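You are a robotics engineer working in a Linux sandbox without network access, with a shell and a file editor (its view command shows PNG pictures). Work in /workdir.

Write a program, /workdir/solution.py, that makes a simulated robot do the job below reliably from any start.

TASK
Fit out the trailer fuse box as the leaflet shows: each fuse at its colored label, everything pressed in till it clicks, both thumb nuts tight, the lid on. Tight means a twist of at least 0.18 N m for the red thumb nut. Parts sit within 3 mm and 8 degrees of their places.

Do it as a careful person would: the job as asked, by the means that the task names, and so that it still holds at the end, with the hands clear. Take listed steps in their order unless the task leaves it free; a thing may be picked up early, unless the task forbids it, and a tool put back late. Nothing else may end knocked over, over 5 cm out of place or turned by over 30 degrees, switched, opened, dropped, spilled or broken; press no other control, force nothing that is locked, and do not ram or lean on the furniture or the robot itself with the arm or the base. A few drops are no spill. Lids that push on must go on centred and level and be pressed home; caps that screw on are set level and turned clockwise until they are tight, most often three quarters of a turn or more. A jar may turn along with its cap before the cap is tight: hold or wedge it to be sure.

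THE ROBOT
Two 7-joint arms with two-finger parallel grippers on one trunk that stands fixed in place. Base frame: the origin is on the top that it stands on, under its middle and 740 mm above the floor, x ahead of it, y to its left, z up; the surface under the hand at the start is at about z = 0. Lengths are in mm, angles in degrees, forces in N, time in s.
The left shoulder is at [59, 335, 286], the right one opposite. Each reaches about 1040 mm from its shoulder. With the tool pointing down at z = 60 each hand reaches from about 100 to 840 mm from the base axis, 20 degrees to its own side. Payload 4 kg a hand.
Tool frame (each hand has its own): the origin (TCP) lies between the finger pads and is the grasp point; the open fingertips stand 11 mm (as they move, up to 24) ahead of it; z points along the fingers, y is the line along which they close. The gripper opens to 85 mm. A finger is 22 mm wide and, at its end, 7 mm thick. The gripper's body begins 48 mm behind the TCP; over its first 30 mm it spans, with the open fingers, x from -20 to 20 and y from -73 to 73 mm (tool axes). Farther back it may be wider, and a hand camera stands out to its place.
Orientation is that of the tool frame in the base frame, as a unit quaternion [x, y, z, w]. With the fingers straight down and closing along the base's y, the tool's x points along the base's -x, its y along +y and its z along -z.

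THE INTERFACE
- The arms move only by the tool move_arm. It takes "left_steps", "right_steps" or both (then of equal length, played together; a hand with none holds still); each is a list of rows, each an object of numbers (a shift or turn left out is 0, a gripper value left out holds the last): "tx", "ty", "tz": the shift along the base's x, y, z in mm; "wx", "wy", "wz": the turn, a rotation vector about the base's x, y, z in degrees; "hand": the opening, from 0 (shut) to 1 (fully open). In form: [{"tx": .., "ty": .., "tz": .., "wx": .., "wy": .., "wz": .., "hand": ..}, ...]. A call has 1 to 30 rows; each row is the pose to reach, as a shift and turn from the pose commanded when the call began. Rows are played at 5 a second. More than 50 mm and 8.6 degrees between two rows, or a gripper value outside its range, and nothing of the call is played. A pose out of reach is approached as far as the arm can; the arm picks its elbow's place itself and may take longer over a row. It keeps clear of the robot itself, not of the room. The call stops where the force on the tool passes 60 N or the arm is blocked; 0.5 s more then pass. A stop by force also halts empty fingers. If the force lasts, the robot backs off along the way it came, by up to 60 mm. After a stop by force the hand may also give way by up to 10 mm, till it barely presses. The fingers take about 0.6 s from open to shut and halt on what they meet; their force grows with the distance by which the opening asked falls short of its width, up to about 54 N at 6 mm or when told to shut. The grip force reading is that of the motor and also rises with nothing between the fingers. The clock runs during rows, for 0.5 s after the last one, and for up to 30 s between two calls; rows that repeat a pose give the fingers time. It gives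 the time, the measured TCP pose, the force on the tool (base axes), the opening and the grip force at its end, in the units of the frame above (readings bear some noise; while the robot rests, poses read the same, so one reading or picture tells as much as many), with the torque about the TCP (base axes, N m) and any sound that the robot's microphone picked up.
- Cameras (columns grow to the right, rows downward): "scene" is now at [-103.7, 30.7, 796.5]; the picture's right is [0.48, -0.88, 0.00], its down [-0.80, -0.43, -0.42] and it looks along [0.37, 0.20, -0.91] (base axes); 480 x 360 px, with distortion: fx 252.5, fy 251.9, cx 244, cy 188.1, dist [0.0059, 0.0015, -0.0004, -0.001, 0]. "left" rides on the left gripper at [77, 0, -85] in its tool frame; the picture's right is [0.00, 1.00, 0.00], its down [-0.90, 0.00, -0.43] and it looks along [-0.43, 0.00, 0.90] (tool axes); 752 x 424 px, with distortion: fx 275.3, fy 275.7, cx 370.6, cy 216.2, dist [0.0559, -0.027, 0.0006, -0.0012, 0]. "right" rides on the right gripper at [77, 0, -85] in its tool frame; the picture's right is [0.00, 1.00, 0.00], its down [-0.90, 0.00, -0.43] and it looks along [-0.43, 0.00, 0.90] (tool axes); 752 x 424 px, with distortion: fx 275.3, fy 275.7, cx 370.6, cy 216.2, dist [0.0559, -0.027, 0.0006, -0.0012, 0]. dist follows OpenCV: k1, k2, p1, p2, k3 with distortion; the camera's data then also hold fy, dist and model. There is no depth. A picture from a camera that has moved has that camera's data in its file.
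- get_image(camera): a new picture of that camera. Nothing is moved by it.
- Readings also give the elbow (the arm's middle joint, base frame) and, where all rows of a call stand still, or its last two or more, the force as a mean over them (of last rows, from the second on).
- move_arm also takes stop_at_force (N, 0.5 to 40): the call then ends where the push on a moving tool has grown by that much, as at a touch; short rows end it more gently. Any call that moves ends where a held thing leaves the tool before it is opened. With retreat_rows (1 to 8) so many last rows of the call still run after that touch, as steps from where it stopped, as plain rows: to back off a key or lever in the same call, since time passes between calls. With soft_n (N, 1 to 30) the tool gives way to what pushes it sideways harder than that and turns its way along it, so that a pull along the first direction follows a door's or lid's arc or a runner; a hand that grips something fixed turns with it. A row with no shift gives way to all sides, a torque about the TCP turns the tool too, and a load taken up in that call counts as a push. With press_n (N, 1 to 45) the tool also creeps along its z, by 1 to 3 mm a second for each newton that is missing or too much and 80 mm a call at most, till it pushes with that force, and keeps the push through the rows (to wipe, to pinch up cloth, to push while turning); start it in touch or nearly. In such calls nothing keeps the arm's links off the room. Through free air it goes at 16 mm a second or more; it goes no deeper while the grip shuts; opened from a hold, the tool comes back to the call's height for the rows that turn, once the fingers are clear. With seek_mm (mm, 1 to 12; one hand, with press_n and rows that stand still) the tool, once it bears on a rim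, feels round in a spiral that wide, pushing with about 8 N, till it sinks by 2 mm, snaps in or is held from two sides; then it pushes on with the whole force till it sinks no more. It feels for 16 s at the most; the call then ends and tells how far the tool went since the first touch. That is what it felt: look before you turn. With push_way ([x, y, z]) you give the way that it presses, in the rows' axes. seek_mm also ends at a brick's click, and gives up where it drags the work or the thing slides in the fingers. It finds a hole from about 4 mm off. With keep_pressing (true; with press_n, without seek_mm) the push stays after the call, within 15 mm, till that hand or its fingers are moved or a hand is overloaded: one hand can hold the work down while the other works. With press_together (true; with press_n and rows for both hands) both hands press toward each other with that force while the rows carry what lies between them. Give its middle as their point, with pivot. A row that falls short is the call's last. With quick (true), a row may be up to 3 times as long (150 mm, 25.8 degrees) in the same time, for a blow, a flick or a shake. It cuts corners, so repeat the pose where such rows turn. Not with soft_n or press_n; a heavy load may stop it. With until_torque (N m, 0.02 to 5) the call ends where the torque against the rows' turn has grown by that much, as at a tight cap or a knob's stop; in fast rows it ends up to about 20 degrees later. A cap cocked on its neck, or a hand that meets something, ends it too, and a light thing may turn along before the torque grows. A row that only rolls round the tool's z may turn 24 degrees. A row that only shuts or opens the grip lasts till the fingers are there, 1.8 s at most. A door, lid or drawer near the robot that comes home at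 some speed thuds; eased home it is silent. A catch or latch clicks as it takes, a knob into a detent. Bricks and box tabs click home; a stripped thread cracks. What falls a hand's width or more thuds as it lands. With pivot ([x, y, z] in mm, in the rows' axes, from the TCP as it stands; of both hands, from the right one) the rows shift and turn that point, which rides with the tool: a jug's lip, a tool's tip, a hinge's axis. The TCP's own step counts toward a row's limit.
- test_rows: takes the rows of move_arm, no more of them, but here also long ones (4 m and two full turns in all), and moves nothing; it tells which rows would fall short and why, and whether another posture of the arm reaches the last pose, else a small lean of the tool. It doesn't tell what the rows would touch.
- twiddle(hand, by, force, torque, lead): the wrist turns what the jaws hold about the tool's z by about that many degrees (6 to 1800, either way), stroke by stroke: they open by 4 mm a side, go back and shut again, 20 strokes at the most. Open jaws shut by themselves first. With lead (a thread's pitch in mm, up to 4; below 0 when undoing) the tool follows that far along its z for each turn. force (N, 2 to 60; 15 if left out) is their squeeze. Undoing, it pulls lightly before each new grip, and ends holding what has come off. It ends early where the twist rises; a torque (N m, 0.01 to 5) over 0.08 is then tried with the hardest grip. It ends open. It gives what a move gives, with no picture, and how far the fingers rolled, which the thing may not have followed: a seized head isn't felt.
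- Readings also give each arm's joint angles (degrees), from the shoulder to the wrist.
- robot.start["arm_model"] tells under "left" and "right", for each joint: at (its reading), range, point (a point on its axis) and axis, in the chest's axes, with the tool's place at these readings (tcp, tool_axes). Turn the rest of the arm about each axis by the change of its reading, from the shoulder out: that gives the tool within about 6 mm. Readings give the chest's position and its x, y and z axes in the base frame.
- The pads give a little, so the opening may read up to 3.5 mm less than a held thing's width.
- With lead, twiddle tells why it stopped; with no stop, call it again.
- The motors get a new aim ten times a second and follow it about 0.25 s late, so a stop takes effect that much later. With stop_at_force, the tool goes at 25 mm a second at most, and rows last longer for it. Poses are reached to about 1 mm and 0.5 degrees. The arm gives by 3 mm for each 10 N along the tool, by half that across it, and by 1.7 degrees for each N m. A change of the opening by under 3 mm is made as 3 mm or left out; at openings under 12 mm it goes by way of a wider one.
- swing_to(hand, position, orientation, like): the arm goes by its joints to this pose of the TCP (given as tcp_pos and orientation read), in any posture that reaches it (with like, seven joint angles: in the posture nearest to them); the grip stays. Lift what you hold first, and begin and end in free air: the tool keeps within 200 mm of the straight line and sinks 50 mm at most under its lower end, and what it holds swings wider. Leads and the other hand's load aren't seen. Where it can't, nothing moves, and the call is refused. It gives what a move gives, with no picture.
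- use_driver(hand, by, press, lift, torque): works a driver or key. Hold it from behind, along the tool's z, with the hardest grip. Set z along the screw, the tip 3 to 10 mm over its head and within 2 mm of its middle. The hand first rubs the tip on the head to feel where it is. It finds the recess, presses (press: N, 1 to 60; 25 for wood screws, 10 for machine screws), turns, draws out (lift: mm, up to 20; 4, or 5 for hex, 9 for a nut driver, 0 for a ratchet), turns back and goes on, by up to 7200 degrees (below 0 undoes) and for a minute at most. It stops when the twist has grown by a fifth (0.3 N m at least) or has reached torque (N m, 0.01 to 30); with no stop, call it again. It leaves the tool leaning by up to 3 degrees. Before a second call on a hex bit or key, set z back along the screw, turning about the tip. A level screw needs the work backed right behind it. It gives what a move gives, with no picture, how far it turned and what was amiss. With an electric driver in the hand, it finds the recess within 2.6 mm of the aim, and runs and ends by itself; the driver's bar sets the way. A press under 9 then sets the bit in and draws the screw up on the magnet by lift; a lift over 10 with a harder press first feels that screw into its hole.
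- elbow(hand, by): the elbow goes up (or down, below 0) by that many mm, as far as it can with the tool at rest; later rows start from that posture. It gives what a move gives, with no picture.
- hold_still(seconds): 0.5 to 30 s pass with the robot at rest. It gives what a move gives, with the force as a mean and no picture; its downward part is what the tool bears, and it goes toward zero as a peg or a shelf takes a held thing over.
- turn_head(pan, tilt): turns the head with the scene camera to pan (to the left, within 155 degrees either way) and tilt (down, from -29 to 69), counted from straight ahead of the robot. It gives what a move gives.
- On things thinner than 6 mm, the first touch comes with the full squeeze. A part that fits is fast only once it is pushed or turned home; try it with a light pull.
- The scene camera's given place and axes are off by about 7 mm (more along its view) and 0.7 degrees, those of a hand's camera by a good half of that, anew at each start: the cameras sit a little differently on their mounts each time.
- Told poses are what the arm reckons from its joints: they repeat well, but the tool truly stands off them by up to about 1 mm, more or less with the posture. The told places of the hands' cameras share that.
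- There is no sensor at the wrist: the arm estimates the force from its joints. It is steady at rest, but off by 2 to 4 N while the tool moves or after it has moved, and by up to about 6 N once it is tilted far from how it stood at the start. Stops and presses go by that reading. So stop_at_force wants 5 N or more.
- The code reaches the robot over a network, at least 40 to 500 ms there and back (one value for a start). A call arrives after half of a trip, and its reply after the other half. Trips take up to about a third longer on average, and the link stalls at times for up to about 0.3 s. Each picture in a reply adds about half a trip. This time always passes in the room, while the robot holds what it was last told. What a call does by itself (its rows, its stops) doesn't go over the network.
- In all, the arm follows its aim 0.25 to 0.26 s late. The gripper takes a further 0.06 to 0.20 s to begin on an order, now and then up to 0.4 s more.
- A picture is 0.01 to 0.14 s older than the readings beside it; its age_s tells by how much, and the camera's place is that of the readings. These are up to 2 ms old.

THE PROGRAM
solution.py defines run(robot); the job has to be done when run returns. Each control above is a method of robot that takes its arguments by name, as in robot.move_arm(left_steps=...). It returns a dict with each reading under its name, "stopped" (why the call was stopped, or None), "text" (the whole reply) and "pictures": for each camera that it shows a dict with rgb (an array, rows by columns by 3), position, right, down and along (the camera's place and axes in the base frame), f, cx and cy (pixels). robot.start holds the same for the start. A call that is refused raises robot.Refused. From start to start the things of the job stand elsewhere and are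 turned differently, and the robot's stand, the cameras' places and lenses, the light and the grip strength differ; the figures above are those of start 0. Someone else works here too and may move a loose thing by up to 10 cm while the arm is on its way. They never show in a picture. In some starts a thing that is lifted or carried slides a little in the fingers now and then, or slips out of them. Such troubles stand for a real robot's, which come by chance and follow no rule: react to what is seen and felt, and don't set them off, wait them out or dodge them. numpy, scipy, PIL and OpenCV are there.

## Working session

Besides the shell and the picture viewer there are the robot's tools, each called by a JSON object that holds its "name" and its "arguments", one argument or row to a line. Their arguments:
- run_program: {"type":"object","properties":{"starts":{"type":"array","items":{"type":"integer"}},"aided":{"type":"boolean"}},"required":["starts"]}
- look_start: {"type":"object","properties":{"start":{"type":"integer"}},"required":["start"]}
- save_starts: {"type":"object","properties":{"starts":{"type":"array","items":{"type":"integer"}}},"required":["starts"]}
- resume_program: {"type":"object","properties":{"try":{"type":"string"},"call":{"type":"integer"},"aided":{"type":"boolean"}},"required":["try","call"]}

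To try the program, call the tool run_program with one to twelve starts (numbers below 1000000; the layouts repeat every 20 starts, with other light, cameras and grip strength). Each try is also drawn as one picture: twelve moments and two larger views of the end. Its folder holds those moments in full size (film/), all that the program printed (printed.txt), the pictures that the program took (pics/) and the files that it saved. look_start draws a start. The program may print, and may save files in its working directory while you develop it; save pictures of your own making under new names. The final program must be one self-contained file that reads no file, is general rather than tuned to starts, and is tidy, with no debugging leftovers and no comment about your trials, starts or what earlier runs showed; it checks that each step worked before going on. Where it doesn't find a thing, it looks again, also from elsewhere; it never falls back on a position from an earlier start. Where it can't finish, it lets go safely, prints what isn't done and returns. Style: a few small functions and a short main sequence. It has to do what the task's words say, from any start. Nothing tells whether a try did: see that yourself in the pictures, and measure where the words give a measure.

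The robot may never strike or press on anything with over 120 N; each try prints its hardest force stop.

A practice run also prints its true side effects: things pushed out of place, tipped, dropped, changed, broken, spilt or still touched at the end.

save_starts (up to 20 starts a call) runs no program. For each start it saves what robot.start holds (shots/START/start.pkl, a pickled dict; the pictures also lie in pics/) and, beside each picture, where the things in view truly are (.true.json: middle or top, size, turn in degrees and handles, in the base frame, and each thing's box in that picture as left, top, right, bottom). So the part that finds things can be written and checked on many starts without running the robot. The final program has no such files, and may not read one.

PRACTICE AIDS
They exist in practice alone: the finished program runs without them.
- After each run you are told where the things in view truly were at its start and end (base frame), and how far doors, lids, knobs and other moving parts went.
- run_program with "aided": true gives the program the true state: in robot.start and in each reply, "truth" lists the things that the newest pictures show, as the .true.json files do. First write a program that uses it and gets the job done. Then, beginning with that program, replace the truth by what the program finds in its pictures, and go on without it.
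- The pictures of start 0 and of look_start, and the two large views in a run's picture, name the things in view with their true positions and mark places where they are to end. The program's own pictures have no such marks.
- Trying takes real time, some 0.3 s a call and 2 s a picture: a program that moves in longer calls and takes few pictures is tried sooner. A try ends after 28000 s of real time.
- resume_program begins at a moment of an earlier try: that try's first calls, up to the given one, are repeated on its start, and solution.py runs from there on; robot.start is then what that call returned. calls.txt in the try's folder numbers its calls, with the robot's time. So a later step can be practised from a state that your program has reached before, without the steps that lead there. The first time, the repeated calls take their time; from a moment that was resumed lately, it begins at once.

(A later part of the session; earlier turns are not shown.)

```bash
cd /workdir && cat src/a_geom.py src/b_see.py
```

```text
"""Fits out the trailer fuse box: relays, blade fuses, main fuse, thumb nuts and lid.

Lengths are in mm and angles in degrees; poses are 4 x 4 matrices in the base frame.
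"""
from collections import Counter
from contextlib import suppress
from dataclasses import dataclass, replace
from functools import lru_cache
from itertools import islice, product
from operator import itemgetter

import cv2
import numpy as np
from numpy.linalg import inv, norm
from scipy.optimize import least_squares
from scipy.spatial.transform import Rotation


class Trouble(Exception):
    """A step did not work out."""


# ---------------------------------------------------------------- geometry

def shift(x=0., y=0., z=0.):
    pose = np.eye(4)
    pose[:3, 3] = x, y, z
    return pose


def turn(x=0., y=0., z=0.):
    pose = np.eye(4)
    pose[:3, :3] = cv2.Rodrigues(np.radians([x, y, z], dtype=float))[0]
    return pose


def apply(pose, points):
    return np.asarray(points) @ pose[:3, :3].T + pose[:3, 3]


def flat(x, y, yaw, z=0.):
    return shift(x, y, z) @ turn(z=yaw)


def heading_of(pose):
    return np.degrees(np.arctan2(pose[1, 0], pose[0, 0]))


def difference(start, end):
    """The shift and the rotation vector, in base axes, that lead from one pose to another."""
    return end[:3, 3] - start[:3, 3], Rotation.from_matrix(end[:3, :3] @ start[:3, :3].T).as_rotvec(degrees=True)


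def displaced(pose, move, rotation=(0, 0, 0)):
    """The pose shifted, and turned about its own origin, along the base axes."""
    return shift(*pose[:3, 3] + move) @ turn(*rotation) @ shift(*-pose[:3, 3]) @ pose


DOWN = turn(y=180)


@dataclass
class Solid:
    """An upright box or cylinder of one paint."""
    paint: str
    x: float
    y: float
    bottom: float
    top: float
    length: float
    width: float = None

    def __post_init__(self):
        self.round = self.width is None
        if self.round:
            angles = np.radians(np.arange(0, 360, 22.5))
            outline = np.c_[np.cos(angles), np.sin(angles)] * self.length * .506
        else:
            outline = np.array([(1, 1), (-1, 1), (-1, -1), (1, -1)]) * (self.length / 2, self.width / 2)
        self.outline = outline + (self.x, self.y)
        self.middle = np.array([self.x, self.y, (self.bottom + self.top) / 2])
        self.half = np.array([self.length, self.width or self.length, self.top - self.bottom]) / 2
        sides = np.roll(outline, -1, 0) - outline
        outward = np.c_[sides[:, 1], -sides[:, 0], 0 * sides[:, 0]] / norm(sides, axis=1)[:, None]
        self.normals = np.r_[outward, [(0, 0, -1), (0, 0, 1)]]
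        self.offsets = np.r_[(outward[:, :2] * self.outline).sum(1), -self.bottom, self.top]

    def hides(self, points, eye):
        depth = self.offsets - .15 - points @ self.normals.T
        rate = (eye - points) @ self.normals.T + 1e-9
        enter = np.where(rate < 0, depth / rate, 0).max(1).clip(0)
        return enter < np.where(rate > 0, depth / rate, 1).min(1)


class Shape:
    """Solids that belong together, with sample points on their edges and faces."""

    def __init__(self, spacing, *solids):
        self.solids, edges, faces = solids, [], []

        def between(a, b, spacing):
            count = max(round(norm(np.subtract(b, a)) / spacing), 1)
            return np.linspace(a, b, 2 * count + 1)[1::2]

        for s in solids:
            paint = list(PAINTS).index(s.paint)
            for i, (a, b) in enumerate(zip(s.outline, np.roll(s.outline, -1, 0))):
                side, before = s.normals[i], s.normals[:-2][i - 1]
                lines = [([*a, s.bottom], [*b, s.bottom], s.normals[-2], False), ([*a, s.top], [*b, s.top], s.normals[-1], False),
                         ([*a, s.bottom], [*a, s.top], before, s.round)]
                for start, end, other, smooth in lines:
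                    if norm(np.subtract(end, start)) > spacing / 4:
                        edges += [[*p, *side, *other, paint, smooth] for p in between(start, end, spacing)]
                if s.top - s.bottom > spacing / 2 and (i % 2 or not s.round):
                    faces += [[*p, z, *side, paint] for p in between(a, b, 2 * spacing) for z in between(s.bottom, s.top, 2 * spacing)]
            spread = s.half[:2] * (.75 if s.round else 1)
            faces += [[s.x + x, s.y + y, z, 0, 0, up, paint] for x, y in product(*(between(-h, h, 2 * spacing) for h in spread))
                      for z, up in ((s.bottom, -1), (s.top, 1))]
        self.edges, self.faces = np.array(edges), np.array(faces)
        corners = np.array([s.middle + sign * s.half for s in solids for sign in (-1, 1)])
        self.middles, self.halves, self.rounds = (np.array([getattr(s, name) for s in solids]) for name in ("middle", "half", "round"))
        self.middle, self.half, self.top = (corners.max(0) + corners.min(0)) / 2, np.ptp(corners, axis=0) / 2, corners[:, 2].max()

    def gap(self, balls, pose):
        """The least distance, up to 30 mm, between the shape at a pose and some balls (x, y, z, radius)."""
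        points, radii = (balls[:, :3] - pose[:3, 3]) @ pose[:3, :3], balls[:, 3]
        close = (abs(points - self.middle) - self.half).max(1) < radii + 30
        offsets = abs(points[close, None] - self.middles)
        beyond = offsets - self.halves
        across = np.where(self.rounds, norm(offsets[..., :2], axis=2) - self.halves[:, 0], beyond[..., :2].max(2))
        return (np.maximum(across, beyond[..., 2]) - radii[close, None]).min(initial=30)

    def balls(self, pose):
        return np.pad(apply(pose, self.edges[::3, :3]), ((0, 0), (0, 1)))

    def visible(self, points, eye):
        return ~np.any([s.hides(points, eye) for s in self.solids], axis=0)


# ---------------------------------------------------------------- the things of the job

PAINTS = {"table": (130, 130, 130), "dark": (56, 53, 55), "white": (215, 213, 208), "metal": (150, 150, 152), "mirror": (150, 150, 152), "wood": (185, 147, 111),
          "red": (190, 80, 80), "orange": (215, 125, 60), "yellow": (179, 156, 55), "green": (71, 125, 75), "blue": (68, 96, 185),
          "teal": (73, 136, 142), "glass": (112, 128, 122)}

# A plug-in part has its origin under the middle of its body, z toward its top and its key toward -x.
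BLADES = [Solid("metal", 0, y, -12, 0, 1.6, 8) for y in (-8, 8)]
PINS = [Solid("metal", x, y, -12, 0, 1, 6.3) for x, y in ((-7.5, 0), (7.5, 0), (0, -7), (0, 7))]
SHAPES = {colour: Shape(3, Solid(colour, 0, 0, 0, 21, 9, 29), *BLADES) for colour in ("red", "orange", "yellow", "green", "blue")}
SHAPES["breaker"] = Shape(3, Solid("mirror", 0, 0, 0, 28, 9, 29), Solid("dark", 0, 0, 28, 31, 5, 9), *BLADES)
SHAPES["relay"] = Shape(3, Solid("dark", 0, 0, 0, 27, 28, 28), Solid("white", -15.5, 0, 0, 27, 3, 4), *PINS)
SHAPES["flasher"] = Shape(3, Solid("white", 0, 0, 0, 8, 28, 28), Solid("white", -15.5, 0, 0, 8, 3, 4), Solid("teal", 0, 0, 8, 31, 26), *PINS)
SHAPES["main fuse"] = Shape(3, Solid("white", 0, 0, 1.2, 13, 22, 28), Solid("mirror", 0, 0, 0, 1.2, 18, 83))
SHAPES["nut"] = Shape(3, Solid("red", 0, 0, 0, 19, 25.5), Solid("dark", 0, 0, 19, 19.1, 8))
SHAPES["lid"] = Shape(5, Solid("glass", 0, 0, 0, 58, 156, 223), Solid("dark", 0, 0, 58, 76, 12, 59))
BODIES = {shape: Shape(3, *shape.solids[:-2]) for shape in SHAPES.values() if shape.solids[-1] is BLADES[-1]}
RESTS = dict.fromkeys(SHAPES, [turn(y=tilt) for tilt in (0, 45, 90, 130)] + [turn(x=45), turn(x=90)])
RESTS["nut"] = RESTS["main fuse"] = [turn(), turn(y=90)]
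RESTS["relay"] = RESTS["flasher"] = [turn(y=90) @ turn(z=roll) for roll in (0, 90, 270)] + [turn(), turn(y=180)]

# The box has x toward its relay sockets; rows are listed from its left (+y) to its right.
SOCKETS = list(zip(("relay", "flasher", "relay", "relay"), [(47, y) for y in (78, 26, -26, -78)]))
HOLDERS = list(zip(("green", "yellow", "breaker", "orange", "blue", "red", "orange", "yellow", "green", "breaker"),
                   product((-6, -47), (80, 40, 0, -40, -80))))
STUDS = [(31, -150), (-31, -150)]
BOX = Shape(4.5, Solid("mirror", 0, -30, 0, 4, 170, 308), Solid("dark", 0, 0, 4, 12, 156, 224), Solid("dark", 0, 0, 12, 22, 148, 216),
            *[Solid(kind if kind in PAINTS else "white", x - 18.1, y, 22, 22.3, 12.3, 30.35) for kind, (x, y) in HOLDERS],
            *[Solid("dark", x, y, 22, 40, 16, 36) for _, (x, y) in HOLDERS], *[Solid("dark", x, y, 22, 40, 35, 35) for _, (x, y) in SOCKETS],
            *[Solid("red", x, y, 4, 30, 21) for x, y in STUDS], *[Solid("metal", x, y, 30, 41, 6) for x, y in STUDS])
FUSES = [kind for kind, shape in SHAPES.items() if shape in BODIES]
RACK_PLACES = [(FUSES, x, y) for x, y in product((-25, 20), range(-92, 93, 46))] + [(["main fuse"], -78, 60), (["nut"], -78, -30), (["nut"], -78, -90)]
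RACK = Shape(10, Solid("wood", 0, 0, 0, 10, 220, 240), Solid("wood", -23, 0, 10, 22, 174, 240), Solid("wood", 98, 0, 10, 22, 24, 240),
             *[Solid("dark", x, 0, 22, 22.1, 2.5, 240) for x in (-25, 20)])
LEAFLET = Shape(15, Solid("white", 149, 0, -2, 0, 298, 421))
LEAFLET_LEAN = turn(y=-62)
LEAFLET_AND_STAND = Shape(500, Solid("white", 150, 0, -180, 0, 304, 425))
CABLE = Shape(500, Solid("red", 31, -125, 4, 14, 8, 34))
TRUNK = Shape(500, Solid("dark", 0, 0, 0, 70, 92), Solid("dark", -5, 0, 70, 115, 135, 64), Solid("dark", -20, 0, 115, 350, 70, 50),
              Solid("dark", -55, 0, 350, 850, 90, 50), *[Solid("white", 60, y, 0, 340, 105) for y in (-330, 330)])


# ---------------------------------------------------------------- seeing

def features(rgb):
    """Log brightness and two hue coordinates of colours."""
    r, g, b = np.moveaxis(np.asarray(rgb, np.float32), -1, 0)
    total = r + g + b + 30
    return np.stack([np.log(total / 420), 2 * (r - g) / total, 2 * (g - b) / total], -1)


PAINT_HUES = features(list(PAINTS.values()))[:, 1:]
PAINT_SHADES = np.array([{"dark": -1, "white": 1}.get(name, 0) for name in PAINTS], np.float32)
PAINT_WAYS = np.c_[PAINT_SHADES, 2 * PAINT_HUES / np.maximum(norm(PAINT_HUES, axis=1, keepdims=True), .25)]
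PAINT_IS_KNOWN = np.array([name not in ("metal", "mirror") for name in PAINTS])
PAINT_GLINTS = np.array([name in ("metal", "white") for name in PAINTS])


class Camera:
    """What is learnt about a hand's camera: its offset on the mount and its colour cast."""

    def __init__(self):
        self.offset, self.doubt, self.cast = np.eye(4), 6, np.ones(3, np.float32)


class View:
    """One picture of a hand's camera, freed of distortion."""

    def __init__(self, picture, camera, tool, opening):
        self.camera, self.blockers = camera, []
        self.lens = np.array([[picture["f"], 0, picture["cx"] - .5], [0, picture["fy"], picture["cy"] - .5], [0, 0, 1]])
        self.rgb = cv2.undistort(picture["rgb"], self.lens, np.array(picture["dist"]))
        self.told = shift(*picture["position"])
        self.told[:3, :3] = Rotation.from_matrix(np.transpose([picture[k] for k in ("right", "down", "along")])).as_matrix()
        self.free = cv2.erode((self.rgb.max(2) > 0).astype(np.uint8), np.ones((7, 7)), borderValue=0)
        for low, high in finger_boxes(opening):
            corners = self.project(apply(tool, list(product(*zip(np.subtract(low, camera.doubt), np.add(high, camera.doubt))))))
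            cv2.fillConvexPoly(self.free, cv2.convexHull(corners.astype(np.int32)), 0)

    @property
    def pose(self):
        return self.told @ self.camera.offset

    def project(self, points, poses=np.eye(4)):
        matrices = (self.lens @ inv(self.pose)[:3] @ poses).astype(np.float32)
        image = np.c_[points, np.ones(len(points))].astype(np.float32) @ np.swapaxes(matrices, -1, -2)
        return image[..., :2] / np.maximum(image[..., 2:], 1)

    @lru_cache(16)
    def layer(self, blur):
        """The blurred features, and as a fourth one the amount of fine bright detail."""
        sharp = features(self.rgb / self.camera.cast)
        detail = cv2.morphologyEx(cv2.GaussianBlur(sharp[..., 0], (0, 0), .7), cv2.MORPH_TOPHAT, np.ones((9, 9)))
        return cv2.GaussianBlur(np.dstack([sharp, detail]), (0, 0), blur)

    def sees(self, points):
        """Which points the picture shows. Blockers, if there are any, take the place of the fingers' mask."""
        pixels = self.project(points)
        if not self.blockers:
            return sample(self.free, pixels[None])[0] > 0
        clear = [shape.visible(apply(inv(pose), points), (inv(pose) @ self.pose)[:3, 3]) for shape, pose in self.blockers]
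        return np.all(clear, 0) & (abs(pixels - self.lens[:2, 2]) < (350, 200)).all(1)

    def outline(self, shape, pose):
        """The visible edge points of a shape, their outward picture normals, their paints, and which of them bound a solid."""
        eye = (inv(pose) @ self.pose)[:3, 3]
        points, one, other, paint, smooth = np.split(shape.edges, [3, 6, 9, 10], 1)
        facing = [((eye - points) * normal).sum(1) > 0 for normal in (one, other)]
        bounds = facing[0] != facing[1]
        keep = np.where(smooth[:, 0], bounds, facing[0] | facing[1])
        keep[keep] = shape.visible(points[keep], eye) & self.sees(apply(pose, points[keep]))
        points, one, other = points[keep], one[keep], other[keep]
        here, ahead, outside = (self.project(points + step, pose) for step in (0, np.cross(one, other), one + other))
        normals = (ahead - here)[:, ::-1] * (1, -1)
        normals *= np.sign((normals * (outside - here)).sum(1, keepdims=True)) / (norm(normals, axis=1, keepdims=True) + 1e-6)
        return points, normals.astype(np.float32), paint[keep, 0].astype(int), bounds[keep]

    def surface(self, shape, pose):
        """The visible face points of a shape, their paints, and how squarely they are seen."""
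        eye = (inv(pose) @ self.pose)[:3, 3]
        points, normals, paints = np.split(shape.faces, [3, 6], 1)
        facing = ((eye - points) * normals).sum(1) / norm(eye - points, axis=1)
        keep = facing > .1
        keep[keep] = shape.visible(points[keep], eye) & self.sees(apply(pose, points[keep]))
        return points[keep], paints[keep, 0].astype(int), facing[keep] ** 2


def sample(image, pixels):
    if not pixels.size:
        return np.zeros(pixels.shape[:2] + image.shape[2:], image.dtype)
    return cv2.remap(image, np.ascontiguousarray(pixels, np.float32), None, cv2.INTER_LINEAR)


GRID_ORIGIN, GRID_STEP, GRID_SIZE = np.array([-150, -720]), 3, (360, 560)
DISC = cv2.getStructuringElement(cv2.MORPH_ELLIPSE, (17, 17))


def grid_points(height):
    cells = np.indices(GRID_SIZE).reshape(2, -1).T
    return np.c_[GRID_ORIGIN + GRID_STEP * cells, np.broadcast_to(height, len(cells))]


def top_views(views, height):
    """Each view redrawn as a map of the level at this height; NaN where it doesn't see."""
    maps, points = [], grid_points(height)
    for view in views:
        pixels = view.project(points).reshape(*GRID_SIZE, 2)
        seen = sample(view.free, pixels) > 0
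        layer = sample(view.layer(.7), pixels)[..., :3]
        layer[~seen] = np.nan
        maps.append(layer)
    return np.array(maps)


def middle_of(maps):
    """The median over the maps that see a place; zero where none does."""
    count = np.isfinite(maps).sum(0, keepdims=True)
    ordered = np.sort(maps, 0)
    return np.nan_to_num(sum(np.take_along_axis(ordered, i.clip(0), 0)[0] for i in ((count - 1) // 2, count // 2)) / 2)


def rough_place(views, solids, height, yaws, near=(300, 0), within=900, weights=(1, 2, 2)):
    """The level pose at which the solids, drawn from above, best match the views; and how well they do."""
    maps = top_views(views, height)
    maps[..., 0] -= np.nanmedian(maps[..., 0].reshape(len(maps), -1), 1)[:, None, None]
    table, best = middle_of(maps) * np.float32(weights), []
    for yaw in yaws:
        outlines = [s.outline @ turn(z=yaw)[:2, :2].T / GRID_STEP for s in solids]
        low = np.concatenate(outlines).min(0) - 6
        size = np.ceil(np.concatenate(outlines).max(0) + 6 - low).astype(int)
        drawing = np.full((*size * 3, 3), PAINTS["table"], np.uint8)
        for s, outline in zip(solids, outlines):
            cv2.fillConvexPoly(drawing, np.rint((outline - low)[:, ::-1] * 3 + 1).astype(np.int32), PAINTS[s.paint])
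        drawing = cv2.GaussianBlur(features(drawing) * np.float32(weights), (0, 0), 3)[1::3, 1::3]
        match = cv2.matchTemplate(table.clip(drawing.min((0, 1)), drawing.max((0, 1))), drawing, cv2.TM_CCOEFF_NORMED)
        places = GRID_ORIGIN + GRID_STEP * (np.indices(match.shape).reshape(2, -1).T - low)
        match = match.ravel() * (norm(places - near, axis=1) < within)
        best.append((match.max(), *places[match.argmax()], yaw))
    quality, *place = max(best)
    return flat(*place), quality


def hue_gap(colours, paints):
    """How far colours lie from paints, which may look somewhat paler or richer."""
    hues = PAINT_HUES[paints]
    richness = (colours[..., 1:3] * hues).sum(-1, keepdims=True) / ((hues ** 2).sum(-1, keepdims=True) + 1e-4)
    return norm(colours[..., 1:3] - richness.clip(.7, 1.8) * hues, axis=-1)


def likeness(shape, views, poses, blur):
    """How well the shape explains the views at each of some poses, all of which lie near the first."""
    total = np.zeros(len(poses))
    for view in views:
        layer = view.layer(blur)
        points, normals, paints, bounds = view.outline(shape, poses[0])
        pixels = view.project(points, poses)
        across, along = ((sample(layer, pixels - way * (blur + .3)) - sample(layer, pixels + way * (blur + .3)))[..., :3] for way in (normals, normals[:, ::-1] * np.float32([1, -1])))
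        size, noise = (np.sqrt(np.einsum("pnk,pnk->pn", step, step)) for step in (across, along))
        contrast = np.where(bounds & PAINT_IS_KNOWN[paints], np.einsum("pnk,nk->pn", across, PAINT_WAYS[paints]), size - noise)
        total += (contrast / (abs(contrast) + 1.5 * noise + .08)).sum(1) / (len(points) / 2 + len(shape.edges) / 4)
        points, paints, weights = view.surface(shape, poses[0])
        colours, glints = sample(layer, view.project(points, poses)), PAINT_GLINTS[paints]
        total += .5 * (np.exp(-(hue_gap(colours, paints) / .2) ** 2) - 1) @ (weights * PAINT_IS_KNOWN[paints]) / (weights.sum() + .1)
        total += .3 * colours[..., 3] / (colours[..., 3] + .15) @ np.where(glints, 1 / (glints.sum() + 4), -1 / ((~glints).sum() + 4))
    return total / max(len(views), 1)


def nudged(shape, pose, nudges):
    """Copies of a pose, each shifted and turned about the shape's middle by one row of nudges."""
    poses, middle = np.tile(pose, (len(nudges), 1, 1)), apply(pose, shape.middle)
    poses[:, :3, :3] = Rotation.from_rotvec(nudges[:, 3:], degrees=True).as_matrix() @ pose[:3, :3]
    poses[:, :3, 3] = middle + nudges[:, :3] - poses[:, :3, :3] @ shape.middle
    return poses


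def climb(shape, views, pose, spread, blurs, count=100, ground=None):
    """Improves a pose by trying ever closer random changes; returns the likeness and the pose."""
    random, spread = np.random.default_rng(0), np.diag(spread) if np.ndim(spread) == 1 else spread
    for blur in blurs:
        nudges = random.normal(size=(count // 2, len(spread))) @ spread
        nudges = np.r_[0 * nudges[:1], nudges, -nudges]
        poses = nudged(shape, pose, nudges)
        best = nudges[np.argsort(-rating(shape, views, poses, blur, ground))[:8]]
        pose = nudged(shape, pose, best.mean(0)[None])[0]
        spread = np.linalg.qr(np.r_[.35 * spread, best * .3], mode="r")
    poses = pose[None].copy()
    return rating(shape, views, poses, blurs[-1], ground)[0], poses[0]


def rating(shape, views, poses, blur, ground):
    """The likeness; with a ground, the poses are first set down on it, and those that lie low are preferred."""
    if ground is None:
        return likeness(shape, views, poses, blur)
    points = shape.edges[:, :3] @ poses[:, :3, :3].transpose(0, 2, 1) + poses[:, None, :3, 3]
    poses[:, 2, 3] += (sample(ground, points[..., 1::-1] - GRID_ORIGIN[::-1]) - points[..., 2]).max(1)
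    return likeness(shape, views, poses, blur) - .004 * (poses[:, 2] @ [*shape.middle, 1])


def height_map(fixtures):
    """The height of whatever a loose part would rest on, mm by mm; a dark line on wood is a slit."""
    ground = np.zeros(np.multiply(GRID_SIZE, GRID_STEP), np.float32)
    for solid, pose in sorted(((solid, pose) for shape, pose in fixtures for solid in shape.solids), key=lambda one: one[0].top):
        outline = apply(pose, np.pad(solid.outline, ((0, 0), (0, 1))))[:, 1::-1] - GRID_ORIGIN[::-1]
        cv2.fillConvexPoly(ground, np.rint(outline).astype(np.int32), solid.top - 12 * (solid.length < 3))
    return cv2.erode(ground, np.ones((4, 4)))


def colour_edges(shape, view, pose, reach):
    """Points on the edges of a shape's coloured solids, the places where the picture shows them, and their normals."""
    points, normals, paints, bounds = view.outline(shape, pose)
    keep = bounds & (norm(PAINT_HUES[paints], axis=1) > .3)
    points, normals, paints, steps = points[keep], normals[keep], paints[keep], np.arange(-reach - 1, reach + 1.1, .2)
    pixels = view.project(points, pose)
    colours = sample(cv2.GaussianBlur(view.rgb / view.camera.cast, (0, 0), .7), pixels[:, None] + normals[:, None] * steps[:, None])
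    profile = np.einsum("nsk,nk->ns", -np.diff(colours), PAINT_WAYS[paints, 1:])
    slope = profile[:, :-10] - profile[:, 10:]
    best = slope.argmax(1)
    keep = (slope.max(1) > 20) & (best > 0) & (best < slope.shape[1] - 1)
    return points[keep], (pixels + normals * steps[5:-5][best, None])[keep], normals[keep]


def fit_edges(shape, views, pose, camera=None, guides=None):
    """Fits a level shape to the colour edges in the views, and with it the offset of the camera, if one is given."""
    def setting(x):
        if camera:
            camera.offset = shift(*x[4:7]) @ turn(*x[7:])
        return displaced(pose, (*x[:2], 0), (0, 0, x[2]))

    def misfit(x):
        now = setting(x)
        gaps = [((view.project(points, now) - pixels) * normals).sum(1) + x[3] for view, (points, pixels, normals) in zip(views, matches)]
        return np.concatenate(gaps + [x * (.01, .01, .01, 1, .1, .1, .1, 1, 1, 1)[:len(x)]])

    x = np.r_[0, 0, 0, 0, np.ravel(difference(np.eye(4), camera.offset)) if camera else []]
    for reach in (4, 3, 2):
        matches = [colour_edges(shape, view, guide, reach) for view, guide in zip(views, guides or [setting(x)] * len(views))]
        for scale in (3, .4):
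            x = x + least_squares(lambda d: misfit(x + d - 1), np.ones(len(x)), loss="soft_l1", f_scale=scale, diff_step=.05, max_nfev=12).x - 1
        guides = None
    return setting(x)


def stand_out(view, paint):
    """A picture of how strongly each pixel shows the paint."""
    layer, way = view.layer(.7)[..., :3], PAINT_WAYS[list(PAINTS).index(paint)] / 2
    if paint == "dark":
        return -layer[..., 0] / 2 - (norm(layer[..., 1:], axis=2) - .08).clip(0)
    if paint == "white":
        return layer[..., 0] / 2 - norm(layer[..., 1:], axis=2)
    if paint == "mirror":
        return cv2.GaussianBlur(abs(layer[..., 0] - cv2.GaussianBlur(layer[..., 0], (0, 0), 12)), (0, 0), 3)
    return (layer @ way - 1.5 * abs(layer @ np.float32([0, way[2], -way[1]]))).clip(0)


def patches(views, paint, heights, ignored):
    """Small patches of a paint, at the heights of a map, on which the views agree; each with its strength. Some solids are left out."""
    points, maps = grid_points(heights.ravel()), []
    for view in views:
        free, pixels = view.free.copy(), view.project(points).reshape(*GRID_SIZE, 2)
        for solid, pose in ignored:
            corners = [(*corner, z) for corner in solid.outline for z in (solid.bottom, solid.top)]
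            cv2.fillConvexPoly(free, cv2.convexHull(view.project(corners, pose).clip(-5000, 5000).astype(np.int32)), 0)
        picture, seen = sample(stand_out(view, paint), pixels), sample(cv2.erode(free, np.ones((3, 3))), pixels) > 0
        patch = cv2.morphologyEx(np.where(seen, picture, np.median(picture[seen]) if seen.any() else 0), cv2.MORPH_TOPHAT, DISC)
        maps.append(np.where(seen, patch, np.nan))
    level = cv2.GaussianBlur(middle_of(np.array(maps)), (0, 0), 2)
    peaks = np.flatnonzero((level == cv2.dilate(level, np.ones((9, 9)))) & (level > .1))
    return list(zip(level.ravel()[peaks], points[peaks]))


def recognise(kind, views, point, ground, reach=12):
    """The likeness and the pose of a part whose body is near a point, in any way that it may rest."""
    shape, tries = SHAPES[kind], []
    steps = np.array(sorted(product(np.arange(-reach, reach + 1, 3), repeat=2), key=norm))
    for rest, yaw in product(RESTS[kind], range(0, 360, 15)):
        poses = np.tile(shift(*point) @ turn(z=yaw) @ rest @ shift(z=-shape.top / 2), (len(steps), 1, 1))
        poses[:, :2, 3] += steps
        scores = rating(shape, views, poses, 2, ground)
        tries.append((scores.max(), poses[scores.argmax()]))
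    tries = sorted(tries, key=lambda one: -one[0])[:10]
    tries = [climb(shape, views, pose, (1.2, 1.2, 0, 3, 3, 4), (2, 2, 1, 1, 1), 60, ground) for _, pose in tries]
    pose = max(tries, key=lambda one: one[0])[1]
    return refine(shape, views, pose, ground)


def refine(shape, views, pose, ground):
    """The likeness and the exact pose of a part that rests about as given: level if it is nearly so, else in any way."""
    upright = pose[:3, np.argmax(abs(pose[2, :3]))]
    lean = np.degrees(np.cross(upright * np.sign(upright[2]), (0, 0, 1)))
    if norm(lean) < 4:
        pose = climb(shape, views, nudged(shape, pose, np.r_[0, 0, 0, lean][None])[0], (1, 1, 0, 0, 0, 2), (2, 1, 1, 1, 1), 60, ground)[1]
    else:
        pose = climb(shape, views, pose, (1, 1, .5, 3, 3, 3), (2, 2) + (1,) * 6)[1]
    return likeness(shape, views, pose[None], 1)[0], pose
```

```bash
cd /workdir && cat src/c_arm.py src/d_bench.py
```

```text
# ---------------------------------------------------------------- arms

SHOULDER = {"left": np.array([60., 330, 286]), "right": np.array([60., -330, 286])}
JOINT_SIGNS = {"left": np.array([-1, 1, 1, 1, 1, 1, 1]), "right": np.array([1, 1, -1, 1, -1, 1, -1])}
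UPPER_ARM, FOREARM, HAND_LENGTH = 421, 314, 310
FULL_OPENING, LOWEST_WAY, HOVER, HANDOVER_SLACK = 85, 110, 50, 16


def posture(side, pose):
    """The joint angles that reach a tool pose with the elbow straight up, or None."""
    wrist = pose[:3, 3] - HAND_LENGTH * pose[:3, 2] - SHOULDER[side]
    span = norm(wrist)
    if not 250 < span < 722:
        return None
    heading = np.degrees(np.arctan2(wrist[1], wrist[0]))
    bend = np.degrees(np.arccos((span ** 2 - UPPER_ARM ** 2 - FOREARM ** 2) / (2 * UPPER_ARM * FOREARM)))
    lean = np.degrees(np.arccos(wrist[2] / span) - np.arccos((UPPER_ARM ** 2 + span ** 2 - FOREARM ** 2) / (2 * UPPER_ARM * span)))
    m = (turn(z=heading) @ turn(y=lean + bend)).T @ pose @ turn(z=180)
    swivel, pitch, roll = np.degrees([np.arctan2(m[1, 2], m[0, 2]), np.arccos(np.clip(m[2, 2], -1, 1)), np.arctan2(m[2, 1], -m[2, 0])])
    return np.array([heading, lean, 0, bend, swivel, pitch, roll]) * JOINT_SIGNS[side]


def elbow_and_tool(side, angles):
    heading, lean, twist, bend, swivel, pitch, roll = angles * JOINT_SIGNS[side]
    elbow = shift(*SHOULDER[side]) @ turn(z=heading) @ turn(y=lean) @ turn(z=twist) @ shift(z=UPPER_ARM)
    return elbow[:3, 3], elbow @ turn(y=bend) @ shift(z=FOREARM) @ turn(z=swivel) @ turn(y=pitch) @ turn(z=roll + 180) @ shift(z=HAND_LENGTH)


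def strain(side, pose):
    """How awkward a tool pose is for an arm: 0 for an easy one, infinite if it is out of reach."""
    angles = posture(side, pose)
    if angles is None:
        return np.inf
    heading, _, _, bend, swivel, pitch, roll = abs(angles)
    load = np.array([(heading - 70) / 45, (bend - 130) / 15, (55 - bend) / 35, (swivel - 50) / 60, (pitch - 90) / 20, (25 - pitch) / 22, (roll - 110) / 52])
    return np.inf if load.max() > 1 else (load.clip(0) ** 2 + 3 * load.clip(0) ** 8).sum()


@lru_cache(None)
def hand_balls(opening):
    """Balls (x, y, z, radius) in the tool frame that stand for fingers, gripper body, camera and wrist."""
    balls = [(0, 0, z, 47) for z in range(-115, -340, -25)] + [(0, y, -75, 30) for y in (-30, 0, 30)] + [(x, 0, -98, 34) for x in (50, 78)]
    for low, high in finger_boxes(opening):
        spacing = 4 if high[2] > -10 else 8
        axes = [np.linspace(a, b, int((b - a) / spacing) + 2) for a, b in zip(low, high)]
        balls += [(*p, 0 if spacing == 4 else 2) for p in product(*axes) if p[2] == high[2] or p[0] in (low[0], high[0]) and p[1] in (low[1], high[1])]
    return np.array(balls)


@lru_cache(None)
def hand_shape(opening, with_camera=True):
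    boxes = finger_boxes(opening) + [((20, -34, -132), (112, 34, -86))] * with_camera
    return Shape(500, Solid("dark", 0, 0, -340, -75, 84), *[Solid("dark", (a + d) / 2, (b + e) / 2, c, f, d - a, e - b) for (a, b, c), (d, e, f) in boxes])


def arm_balls(side, pose, opening):
    balls = hand_balls(round(opening)).copy()
    balls[:, :3] = apply(pose, balls[:, :3])
    elbow = elbow_and_tool(side, posture(side, pose))[0]
    return np.r_[balls, np.linspace([*elbow, 60], [*apply(pose, (0, 0, -HAND_LENGTH)), 55], 7)]


class Arm:
    """One arm; it keeps track of the pose last asked for."""

    def __init__(self, robot, side):
        self.robot, self.side, self.reply = robot, side, robot.start
        self.pose = self.measured()
        self.camera, self.box, self.held, self.grip, self.clicked = Camera(), None, None, None, False

    def reading(self, name):
        return np.array(self.reply[f"{self.side}_{name}"], float)

    def measured(self):
        pose = shift(*self.reading("tcp_pos"))
        pose[:3, :3] = Rotation.from_quat(self.reading("orientation")).as_matrix()
        return pose

    @property
    def width(self):
        return float(self.reading("gripper_width"))

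    @property
    def carried(self):
        """The pose of the held part."""
        return self.measured() @ inv(self.grip.pose)

    def hand(self, with_camera=True):
        return hand_shape(round(self.width), with_camera), self.measured()

    def look(self):
        picture = self.robot.get_image(camera=self.side)["pictures"][self.side]
        return View(picture, self.camera, self.measured(), self.width)

    def note(self, reply):
        self.reply = reply
        self.clicked |= "snap" in str(reply.get("heard")) or "click" in str(reply.get("heard"))
        return reply["stopped"]

    def swing(self, pose, like=None):
        """Goes to a pose by the joints; returns whether the robot took the order."""
        try:
            stopped = self.note(self.robot.swing_to(hand=self.side, position=pose[:3, 3].tolist(), like=list(posture(self.side, pose) if like is None else like),
                                                    orientation=Rotation.from_matrix(pose[:3, :3]).as_quat().tolist()))
        except self.robot.Refused:
            return False
        self.pose = self.measured() if stopped else pose
        if stopped:
            raise Trouble(stopped)
        return True

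    def relax(self):
        """Aims at the pose that the tool really has, which takes off any push."""
        self.pose = self.measured()
        self.swing(self.pose, self.reading("joint angles"))

    def move(self, *waypoints, opening=None, step=48, rest=0, **options):
        """Moves through the waypoints on straight lines; returns why it was stopped, or None."""
        poses, last = [], self.pose
        for goal in waypoints:
            move, rotation = difference(last, goal)
            only_rolls = norm(move) < .01 and norm(np.cross(rotation, last[:3, 2])) < .01
            count = int(max(norm(move) / step, norm(rotation) / (22 if only_rolls else 8.4)) + .999)
            poses += [displaced(last, move * i / count, rotation * i / count) for i in range(1, count + 1)]
            last = goal
        poses += [last] * rest
        grip = {} if opening is None else {"hand": min(opening / FULL_OPENING, 1)}
        for first in range(0, len(poses), 30):
            rows = [dict(zip(("tx", "ty", "tz", "wx", "wy", "wz"), np.r_[difference(self.pose, p)].tolist()), **grip) for p in poses[first:first + 30]]
            stopped = self.note(self.robot.move_arm(**{f"{self.side}_steps": rows}, **options))
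            if stopped:
                self.relax()
                return stopped
            self.pose = poses[first:first + 30][-1]

    def go(self, *waypoints, **options):
        """A move that has to run to its end."""
        stopped = self.move(*waypoints, **options)
        if stopped:
            raise Trouble(stopped)


def finger_tips(opening):
    """How far the fingertips stand ahead of the TCP."""
    return np.interp(opening, (0, 10, 28, 42, 60, 85), (23.6, 23.5, 22.3, 20.8, 17.6, 11))


def finger_boxes(opening):
    """Lower and upper corners, in the tool frame, of boxes that hold the fingers."""
    inner, tip = opening / 2, finger_tips(opening)
    parts = [(11, 0, 7.5, tip - 38, tip), (11, 0, 13.5, tip - 44, tip - 7), (16, 0, 33, tip - 62, tip - 40), (19.5, 0, 52 - inner / 2, -75, tip - 52)]
    return [((-x, min(ys), back), (x, max(ys), front)) for x, near, far, back, front in parts
            for ys in ((inner + near, inner + far), (-inner - near, -inner - far))]


# ---------------------------------------------------------------- moving about the bench

@dataclass(eq=False)
class Part:
    kind: str
    pose: np.ndarray
    measured: bool = False
    fitted: bool = False
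    troubles: int = 0
    tried: tuple = ()

    @property
    def shape(self):
        return SHAPES[self.kind]

    @property
    def middle(self):
        return apply(self.pose, (0, 0, self.shape.top / 2))


class Bench:
    """The two arms and what is known of the things around them."""

    def __init__(self, robot):
        self.robot, self.arms = robot, [Arm(robot, side) for side in SHOULDER]
        self.fixtures, self.parts, self.views, self.blanks = {TRUNK: np.eye(4)}, [], [], []
        self.ground = None

    def other(self, arm):
        return self.arms[arm is self.arms[0]]

    def loose(self, kind=None):
        return [part for part in self.parts if not part.fitted and kind in (None, part.kind)]

    def gap(self, balls, but=(), floor=0):
        things = [*self.fixtures.items(), *((part.shape, part.pose) for part in self.parts if part not in but)]
        return min((balls[:, 2] - balls[:, 3]).min() - floor, *(shape.gap(balls, pose) for shape, pose in things))

    def room(self, arm, pose, opening, but=()):
        """The clearance of an arm at a pose; below zero if it collides or can't reach."""
        return -np.inf if posture(arm.side, pose) is None else self.gap(arm_balls(arm.side, pose, opening), but)

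    def leeway(self, arm, pose, floor=0):
        """The clearance of an arm and of what it carries, from the other hand too."""
        if posture(arm.side, pose) is None:
            return -np.inf
        balls = arm_balls(arm.side, pose, arm.width)
        if arm.held:
            balls = np.r_[balls, arm.held.shape.balls(pose @ inv(arm.grip.pose))]
        shape, place = self.other(arm).hand()
        return min(self.gap(balls, floor=floor), shape.gap(balls, place))


def way_out(bench, arm, pose, height, pull):
    """Poses that back the tool out to a height, part of the way also toward the shoulder, and the least leeway between them."""
    inward = (SHOULDER[arm.side] - pose[:3, 3]) * (1, 1, 0)
    first, last = (pose @ shift(z=-max(0, z - pose[2, 3]) / max(-pose[2, 2], .5)) for z in (LOWEST_WAY, height))
    last = displaced(last, pull * inward / norm(inward))
    return [first, last], min(bench.leeway(arm, between) for between in np.linspace(first, last, 6)[1:])


def route(bench, arm, goal):
    """The lowest free way to a goal, else the least tight one, or None: poses that lead out, across (as the joints swing) and in."""
    best, ends = (-6, None), lru_cache(None)(lambda end, height, pull: way_out(bench, arm, (arm.pose, goal)[end], height, pull))
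    for height, *pulls in sorted(product((LOWEST_WAY, 150, 200, 260, 330, 400), (0, 150, -100), (0, 150, -100)), key=lambda way: np.abs(way).sum()):
        (out, one), (back, other) = (ends(end, height, pull) for end, pull in enumerate(pulls))
        if min(one, other) - 6 > best[0]:
            first, last = posture(arm.side, out[-1]), posture(arm.side, back[-1])
            first[6] += 360 * np.round((arm.reading("joint angles") - first)[[4, 6]].sum() / 360)
            across = [elbow_and_tool(arm.side, angles)[1] for angles in np.linspace(first, last, int(abs(last - first).max() / 4) + 2)]
            spare = min(one - 6, other - 6, *(bench.leeway(arm, pose, floor=66) - 12 for pose in across))
            best = max(best, (spare, (out, across[1:], [back[0], goal])), key=itemgetter(0))
            if spare > 0:
                break
    return best[1]


def travel(bench, arm, goal, opening=None):
    """Takes the tool up, across and down to the goal."""
    way = route(bench, arm, goal)
    if not way:
        raise Trouble("there is no free way for the arm")
    out, across, back = way
    if abs(posture(arm.side, across[-1]) - arm.reading("joint angles")).max() > 35:
        arm.go(*out)
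        half = len(across) // 2
        if arm.swing(across[-1]):
            across = []
        elif arm.swing(across[half]):
            across = [] if arm.swing(across[-1]) else across[half:]
        out = []
    arm.go(*out, *across[1:-1:2], *across[-1:], *back, opening=opening, rest=1)
    if norm(difference(goal, arm.measured())[0]) > 4:
        raise Trouble("the arm fell short")


def park(bench, arm):
    outward = np.sign(SHOULDER[arm.side][1])
    goal = flat(290, 600 * outward, 170 * outward, 330) @ DOWN
    if norm(difference(arm.pose, goal)[0]) > 5:
        travel(bench, arm, goal, None if arm.held else FULL_OPENING)


def viewpoints(bench, arm, spot, height):
    """Free tool poses from which the hand's camera looks down on a spot, each with its awkwardness."""
    found = []
    for yaw, (ahead, aside), higher in product(range(0, 360, 20), ((40, 0), (-20, 0), (-75, 0), (0, 80), (0, -80)), (0, 70)):
        pose = flat(*spot[:2], yaw, height + higher) @ shift(-ahead, aside) @ DOWN
        cost = strain(arm.side, pose) + abs(ahead - 40) / 80 + abs(aside) / 80 + higher / 50
        if cost < np.inf and bench.room(arm, pose, FULL_OPENING) > 15:
            found.append((cost, pose))
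    return found


def pick_viewpoints(choices, count):
    """A few easy viewpoints from different sides, and their cost."""
    picked, total = [], 0
    for _ in range(count):
        costs = [cost + sum(3 * (pose[:3, 0] @ other[:3, 0] + .5).clip(0) for other in picked) for cost, pose in choices]
        picked += [choices[np.argmin(costs)][1]] if choices else []
        total += min(costs, default=np.inf)
    return total, picked


def look_round(bench, spot, height, count=3, arms=None):
    """Pictures of a spot from several sides, taken by the arm that gets there best."""
    plans = [(*pick_viewpoints(viewpoints(bench, arm, spot, height), count), arm) for arm in arms or bench.arms]
    _, poses, arm = min(plans, key=lambda plan: plan[0] + norm(plan[2].pose[:2, 3] - spot[:2]) / 500)
    views = []
    if poses:
        park(bench, bench.other(arm))
    for pose in sorted(poses, key=lambda pose: posture(arm.side, pose)[6], reverse=bool(arm.reading("joint angles")[6] > 0)):
        with suppress(Trouble):
            travel(bench, arm, pose, FULL_OPENING)
            views.append(arm.look())
    if not views:
        raise Trouble("no hand gets a view of the place")
    return views
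```

```bash
cd /workdir && cat src/e_find.py src/g_job.py
```

```text
# ---------------------------------------------------------------- finding the things

NEEDED = Counter([kind for kind, _ in SOCKETS + HOLDERS] + ["main fuse", "nut", "nut", "lid"])
GLIMPSE, CLOSE_LOOK, STILL_THERE = .15, .28, .15


def survey(bench, x=330):
    """Pictures of the whole table from high up."""
    views = []
    for arm in sorted(bench.arms, key=lambda arm: abs(arm.pose[1, 3])):
        outward = np.sign(SHOULDER[arm.side][1])
        for y, yaw in ((150, 90), (150, -90), (450, -90), (450, 90)):
            with suppress(Trouble):
                travel(bench, arm, flat(x, y * outward, yaw * outward, 380) @ DOWN, FULL_OPENING)
                views.append(arm.look())
        park(bench, arm)
    return views


def balance_colours(camera, views):
    """Takes the grey of the table as the camera's white."""
    points = grid_points(0)[::7]
    points = points[(abs(points[:, :2] - (280, 100)) < (220, 450)).all(1)]
    colours = np.concatenate([sample(v.rgb, v.project(points[v.sees(points)])[None])[0] for v in views if v.camera is camera]) + np.float32(1)
    camera.cast = np.median(colours / colours.mean(1, keepdims=True), 0)
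    View.layer.cache_clear()


def measure_box(arm, views, box):
    """The box as this arm sees it; its camera's offset is fitted along with it."""
    views = [view for view in views if view.camera is arm.camera and view.sees(apply(box, BOX.edges[:, :3])).mean() > .4]
    guides = [climb(BOX, [view], box, (4, 4, 3, 0, 0, 1), (4, 3, 2, 2, 1, 1), 50)[1] for view in views]
    return fit_edges(BOX, views, box, arm.camera, guides)


def place_leaflet(bench, box):
    rows = [np.array([box @ flat(x, y, yaw) @ LEAFLET_LEAN for x, y in product(np.r_[180:330:8, 100:180:8], np.r_[0:160:10, -160:0:10])])
            for yaw in range(-24, 25, 3)]
    leaflet = np.concatenate(rows)[np.argmax([likeness(LEAFLET, bench.views, poses, 3) for poses in rows])]
    bench.fixtures[LEAFLET_AND_STAND] = climb(LEAFLET, bench.views, leaflet, (4, 4, 0, 0, 0, 1), (3, 2, 2))[1]


def place_box(bench):
    """Finds the box and calibrates both hands' cameras on it."""
    for x in (330, 250, 420):
        bench.views += survey(bench, x)
        for arm in bench.arms:
            balance_colours(arm.camera, bench.views)
        box, quality = rough_place(bench.views, BOX.solids, 22, range(0, 360, 3))
        if quality > .55:
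            break
    else:
        raise Trouble("the fuse box is not in sight")
    place_leaflet(bench, box)
    for arm in bench.arms:
        bench.views += look_round(bench, apply(box, (0, -30, 0)), 165, arms=[arm])
        arm.box, arm.camera.doubt = measure_box(arm, bench.views, box), 2
    if norm(np.ravel(difference(*(arm.box for arm in bench.arms)))) > 4:
        raise Trouble("the two hands don't agree on the place of the fuse box")
    bench.fixtures[BOX] = bench.fixtures[CABLE] = arm.box
    place_leaflet(bench, arm.box)


def place_rack(bench):
    """Finds the rack and looks at it from close by; returns these views."""
    box = bench.fixtures[BOX]
    rack = rough_place(bench.views, RACK.solids[:3], 22, heading_of(box) + np.arange(-42, 43, 3), box[:2, 3], 600, (.3, 2, 2))[0]
    rack = max((climb(RACK, bench.views, rack @ turn(z=yaw), (8, 8, 0, 0, 0, 2), (4, 3, 2, 2, 1), 60) for yaw in (-10, 0, 10)), key=itemgetter(0))[1]
    views = look_round(bench, apply(rack, (-30, 0, 0)), 165)
    bench.fixtures[RACK] = climb(RACK, views, rack, (1.5, 1.5, 0, 0, 0, .5), (2, 2, 1, 1, 1), 60)[1]
    bench.ground = height_map([(shape, bench.fixtures[shape]) for shape in (BOX, CABLE, RACK)])
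    return views


def stock_rack(bench, views):
    """Notes the parts that stand at their places in the rack."""
    for kinds, x, y in RACK_PLACES:
        place, fits = bench.fixtures[RACK] @ shift(x, y, 22), []
        for kind in kinds:
            score, pose = climb(BODIES.get(SHAPES[kind], SHAPES[kind]), best_views(views, place[:3, 3]), place, (1, 1, 0, 0, 0, 1), (2, 1, 1), 40)
            fits.append((score - .13 * (kind == "breaker"), Part(kind, pose, measured=True)))
        score, part = max(fits, key=itemgetter(0))
        if score > .11:
            bench.parts.append(part)


def best_views(views, spot):
    around = spot + 20 * np.array([(1, 0, 0), (-1, 0, 0), (0, 1, 0), (0, -1, 0)])
    return sorted((view for view in views if view.sees(around).all()), key=lambda view: norm(view.pose[:3, 3] - spot))[:3]


def is_open(bench, spot):
    """Whether a spot near the box might hold a part that isn't known yet."""
    taken = [(shape, pose) for shape, pose in bench.fixtures.items() if shape is not RACK] + [(part.shape, part.pose) for part in bench.parts]
    return norm(apply(inv(bench.fixtures[BOX]), spot) - (0, -130, 0)) < 560 and all(shape.gap(np.r_[spot, 0][None], pose) > 2 for shape, pose in taken)


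def likely_spots(bench, views, kind, near):
    """Where the views may show a part of this kind, the likeliest first."""
    paint, box = "teal" if kind == "flasher" else SHAPES[kind].solids[0].paint, bench.fixtures[BOX]
    heights = cv2.dilate(bench.ground[::GRID_STEP, ::GRID_STEP], np.ones((5, 5))) + (7 if kind in FUSES else 17)
    found = patches(views, paint, heights, [(solid, box) for solid in BOX.solids if solid.paint == paint != "mirror"])
    focus, span = (apply(box, (0, -280, 0)), 3000) if near is None else (near, 600)
    spots = [spot for _, spot in sorted(found, key=lambda patch: norm(patch[1][:2] - focus[:2]) / span - patch[0])]
    blanks = bench.blanks if near is None else []
    return [spot for spot in spots if is_open(bench, spot) and best_views(views, spot) and all(norm((spot - blank)[:2]) > 20 for blank in blanks)]


def take_stock(bench, views, kind, near=None, least=GLIMPSE):
    """Notes the likeliest places of the parts of a kind that are still missing; fresh views, near a spot, also overrule earlier guesses."""
    missing = NEEDED[kind] - sum(part.kind == kind and (near is None or part.measured) for part in bench.parts)
    if missing > 0 and kind == "lid":
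        pose, quality = rough_place(views, SHAPES[kind].solids, 60, range(0, 180, 5), weights=(1, 6, 6))
        bench.parts += [Part(kind, pose)] * bool(quality > .3)
    elif missing > 0:
        spots = likely_spots(bench, views, kind, near)[:missing + (6 if kind in ("relay", "breaker") and near is None else 2)]
        fits = [recognise(kind, best_views(views, spot), spot, bench.ground) for spot in spots]
        for score, pose in sorted(fits, key=lambda fit: fit[1][2, 3] / 300 - fit[0]):
            part = Part(kind, pose)
            if missing and score > least and is_open(bench, part.middle):
                bench.parts.append(part)
                missing -= 1


def measure(bench, part, views):
    """Fits a part anew to close views of its place; forgets it if it isn't there."""
    if part.kind == "lid":
        score, pose = climb(part.shape, views, part.pose, (8, 8, 0, 0, 0, 4), (4, 4, 3, 3, 2, 2, 1, 1))
    else:
        score, pose = recognise(part.kind, views, part.middle, bench.ground)
    if score > CLOSE_LOOK / (2 if part.kind == "lid" else 1):
        part.pose, part.measured = pose, True
    else:
        bench.parts.remove(part)
        bench.blanks.append(part.middle)


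def examine(bench, part):
    """Looks at a part and its neighbours from close by."""
    spot = part.middle
    views = look_round(bench, spot, 175 if part.kind == "lid" else 112)
    for kinds in ([part.kind], []):
        for other in bench.loose():
            if not other.measured and norm(other.middle - spot) < 70:
                measure(bench, other, views)
        for kind in kinds:
            take_stock(bench, views, kind, spot, CLOSE_LOOK)


def find(bench, kind):
    """A loose part of a kind, measured from close by. Looks again, and from elsewhere, if none is known."""
    for x in (330, 230, 430, None):
        for _ in range(4):
            if not bench.loose(kind):
                take_stock(bench, bench.views, kind)
            for part in sorted(bench.loose(kind), key=lambda part: not part.measured)[:1]:
                if not part.measured:
                    examine(bench, part)
                if part.measured:
                    return part
        if x:
            bench.views, bench.blanks = survey(bench, x), []
    raise Trouble(f"no {kind} is to be found")


def get_bearings(bench):
    """Finds the box, the leaflet, the rack and the loose parts."""
    bench.parts, bench.views = [], []
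    place_box(bench)
    views = place_rack(bench)
    stock_rack(bench, views)
    bench.views += views
    for kind in sorted(NEEDED, key=lambda kind: kind == "relay"):
        take_stock(bench, bench.views, kind)


# ---------------------------------------------------------------- the job

TRIES = 8
LIGHT_PUSH, FIRM_PUSH = 8, 50
SEARCH = [(0, 0), (-1.4, 0), (1.4, 0), (0, -2), (0, 2), (-2.8, 0), (2.8, 0)]


def bring(bench, kind, seats):
    """Fetches a part and holds it closely over its seat; returns the arm and the seat."""
    arm = fetch(bench, kind, seats)
    seat = arm.box @ seat_options(bench, arm, arm.grip, seats)[0][1]
    park(bench, bench.other(arm))
    travel(bench, arm, shift(z=60 if kind == "lid" else 35) @ seat @ arm.grip.pose)
    arm.move(shift(z=15) @ seat @ arm.grip.pose, stop_at_force=12, rest=1)
    arm.clicked = False
    return arm, seat


def height_over(arm, seat):
    return arm.carried[2, 3] - seat[2, 3]


def press(arm, seat, force):
    """Pushes the held part down in small steps until it clicks or meets the force; high over its seat, less is enough to tell that it is caught.

    Under load the arm gives way sideways too, so each step steers the part back over the seat, yielding to what guides it."""
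    idle = arm.reading("force")
    for _ in range(40):
        push, height = arm.reading("force") - idle, height_over(arm, seat)
        if arm.clicked or height < -6 or push[2] > (force if height < 10 else min(force, 22)):
            break
        if arm.move(shift(*(seat[:3, 3] - arm.carried[:3, 3] + .15 * push)[:2], -1.5) @ arm.pose, rest=1):
            break
    arm.relax()


def insert(arm, seat, force):
    """Pushes the held part home, feeling round for the opening if need be: firmly until it clicks, or lightly until it is down."""
    start = shift(z=1) @ arm.pose
    for aim in (seat @ shift(*offset) for offset in SEARCH):
        if not still_holds(arm):
            raise Trouble("it slipped out of the fingers")
        arm.go(displaced(start, aim[:3, 3] - seat[:3, 3]), step=8, rest=1)
        press(arm, aim, force)
        if arm.clicked if force == FIRM_PUSH else height_over(arm, seat) < 7 and still_holds(arm):
            return
    raise Trouble("it doesn't go in")


def leave(bench, arm, pose):
    """Lets go of a part that is fitted."""
    bench.parts.append(Part(arm.held.kind, pose, measured=True, fitted=True))
    with suppress(Trouble):
        let_go(arm)


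def fit(bench, kind, place, yaws, height, force):
    arm, seat = bring(bench, kind, [flat(*place, yaw, height) for yaw in yaws])
    insert(arm, seat, force)
    leave(bench, arm, seat)


def tighten(arm, stance):
    """Twiddles a nut down until its twist has stopped the wrist twice in a row; returns whether that came about."""
    tight = 0
    for _ in range(12):
        stopped = str(arm.note(arm.robot.twiddle(hand=arm.side, by=1800, torque=.3, lead=.25)))
        tight = tight + 1 if "twist" in stopped else 0
        arm.relax()
        if tight == 2 or "nothing" in stopped:
            return tight == 2
        arm.move(opening=40, rest=2)
        arm.move(displaced(stance, (0, 0, 0), (0, 0, heading_of(arm.pose) - heading_of(stance))), rest=1)
    return False


def screw_on(bench, stud):
    arm, seat = bring(bench, "nut", [flat(*stud, yaw, 39.3) for yaw in range(0, 360, 45)])
    insert(arm, seat, LIGHT_PUSH)
    if height_over(arm, seat) > 1.2:
        arm.move(rest=2, press_n=LIGHT_PUSH, seek_mm=4)
        arm.relax()
    if not tighten(arm, seat @ grips("nut")[0].pose):
        raise Trouble("it didn't get tight")
    leave(bench, arm, shift(z=-7.3) @ seat)


def steps():
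    """The steps in the leaflet's order: name, function and its arguments."""
    return ([("finding the things", get_bearings)]
            + [(f"{kind} at {place}", fit, kind, place, (0, 180) if kind in FUSES else (0,), 35, FIRM_PUSH) for kind, place in SOCKETS + HOLDERS]
            + [("main fuse", fit, "main fuse", (0, STUDS[0][1]), (90, -90), 30, LIGHT_PUSH)]
            + [(f"thumb nut at {stud}", screw_on, stud) for stud in STUDS]
            + [("lid", fit, "lid", (0, 0), (0, 180), 12, FIRM_PUSH)])


def attempt(bench, name, step, *arguments):
    """Tries a step several times; returns whether it was done."""
    for _ in range(TRIES):
        try:
            step(bench, *arguments)
            return True
        except Trouble as trouble:
            print(f"{name}: {trouble}")
            for _ in range(3):
                with suppress(Trouble):
                    recover(bench)
                    break
    return False


def withdraw(bench):
    """Lays down what the hands still hold and takes them out of the way."""
    for arm in bench.arms:
        with suppress(Trouble):
            if arm.held:
                set_down(bench, arm, [])
            park(bench, arm)


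def run(robot):
    bench, todo = Bench(robot), steps()
    while todo and attempt(bench, *todo[0]):
        todo.pop(0)
    withdraw(bench)
    print("Not done: " + "; ".join(step[0] for step in todo) if todo else "The fuse box is fitted out.")
```

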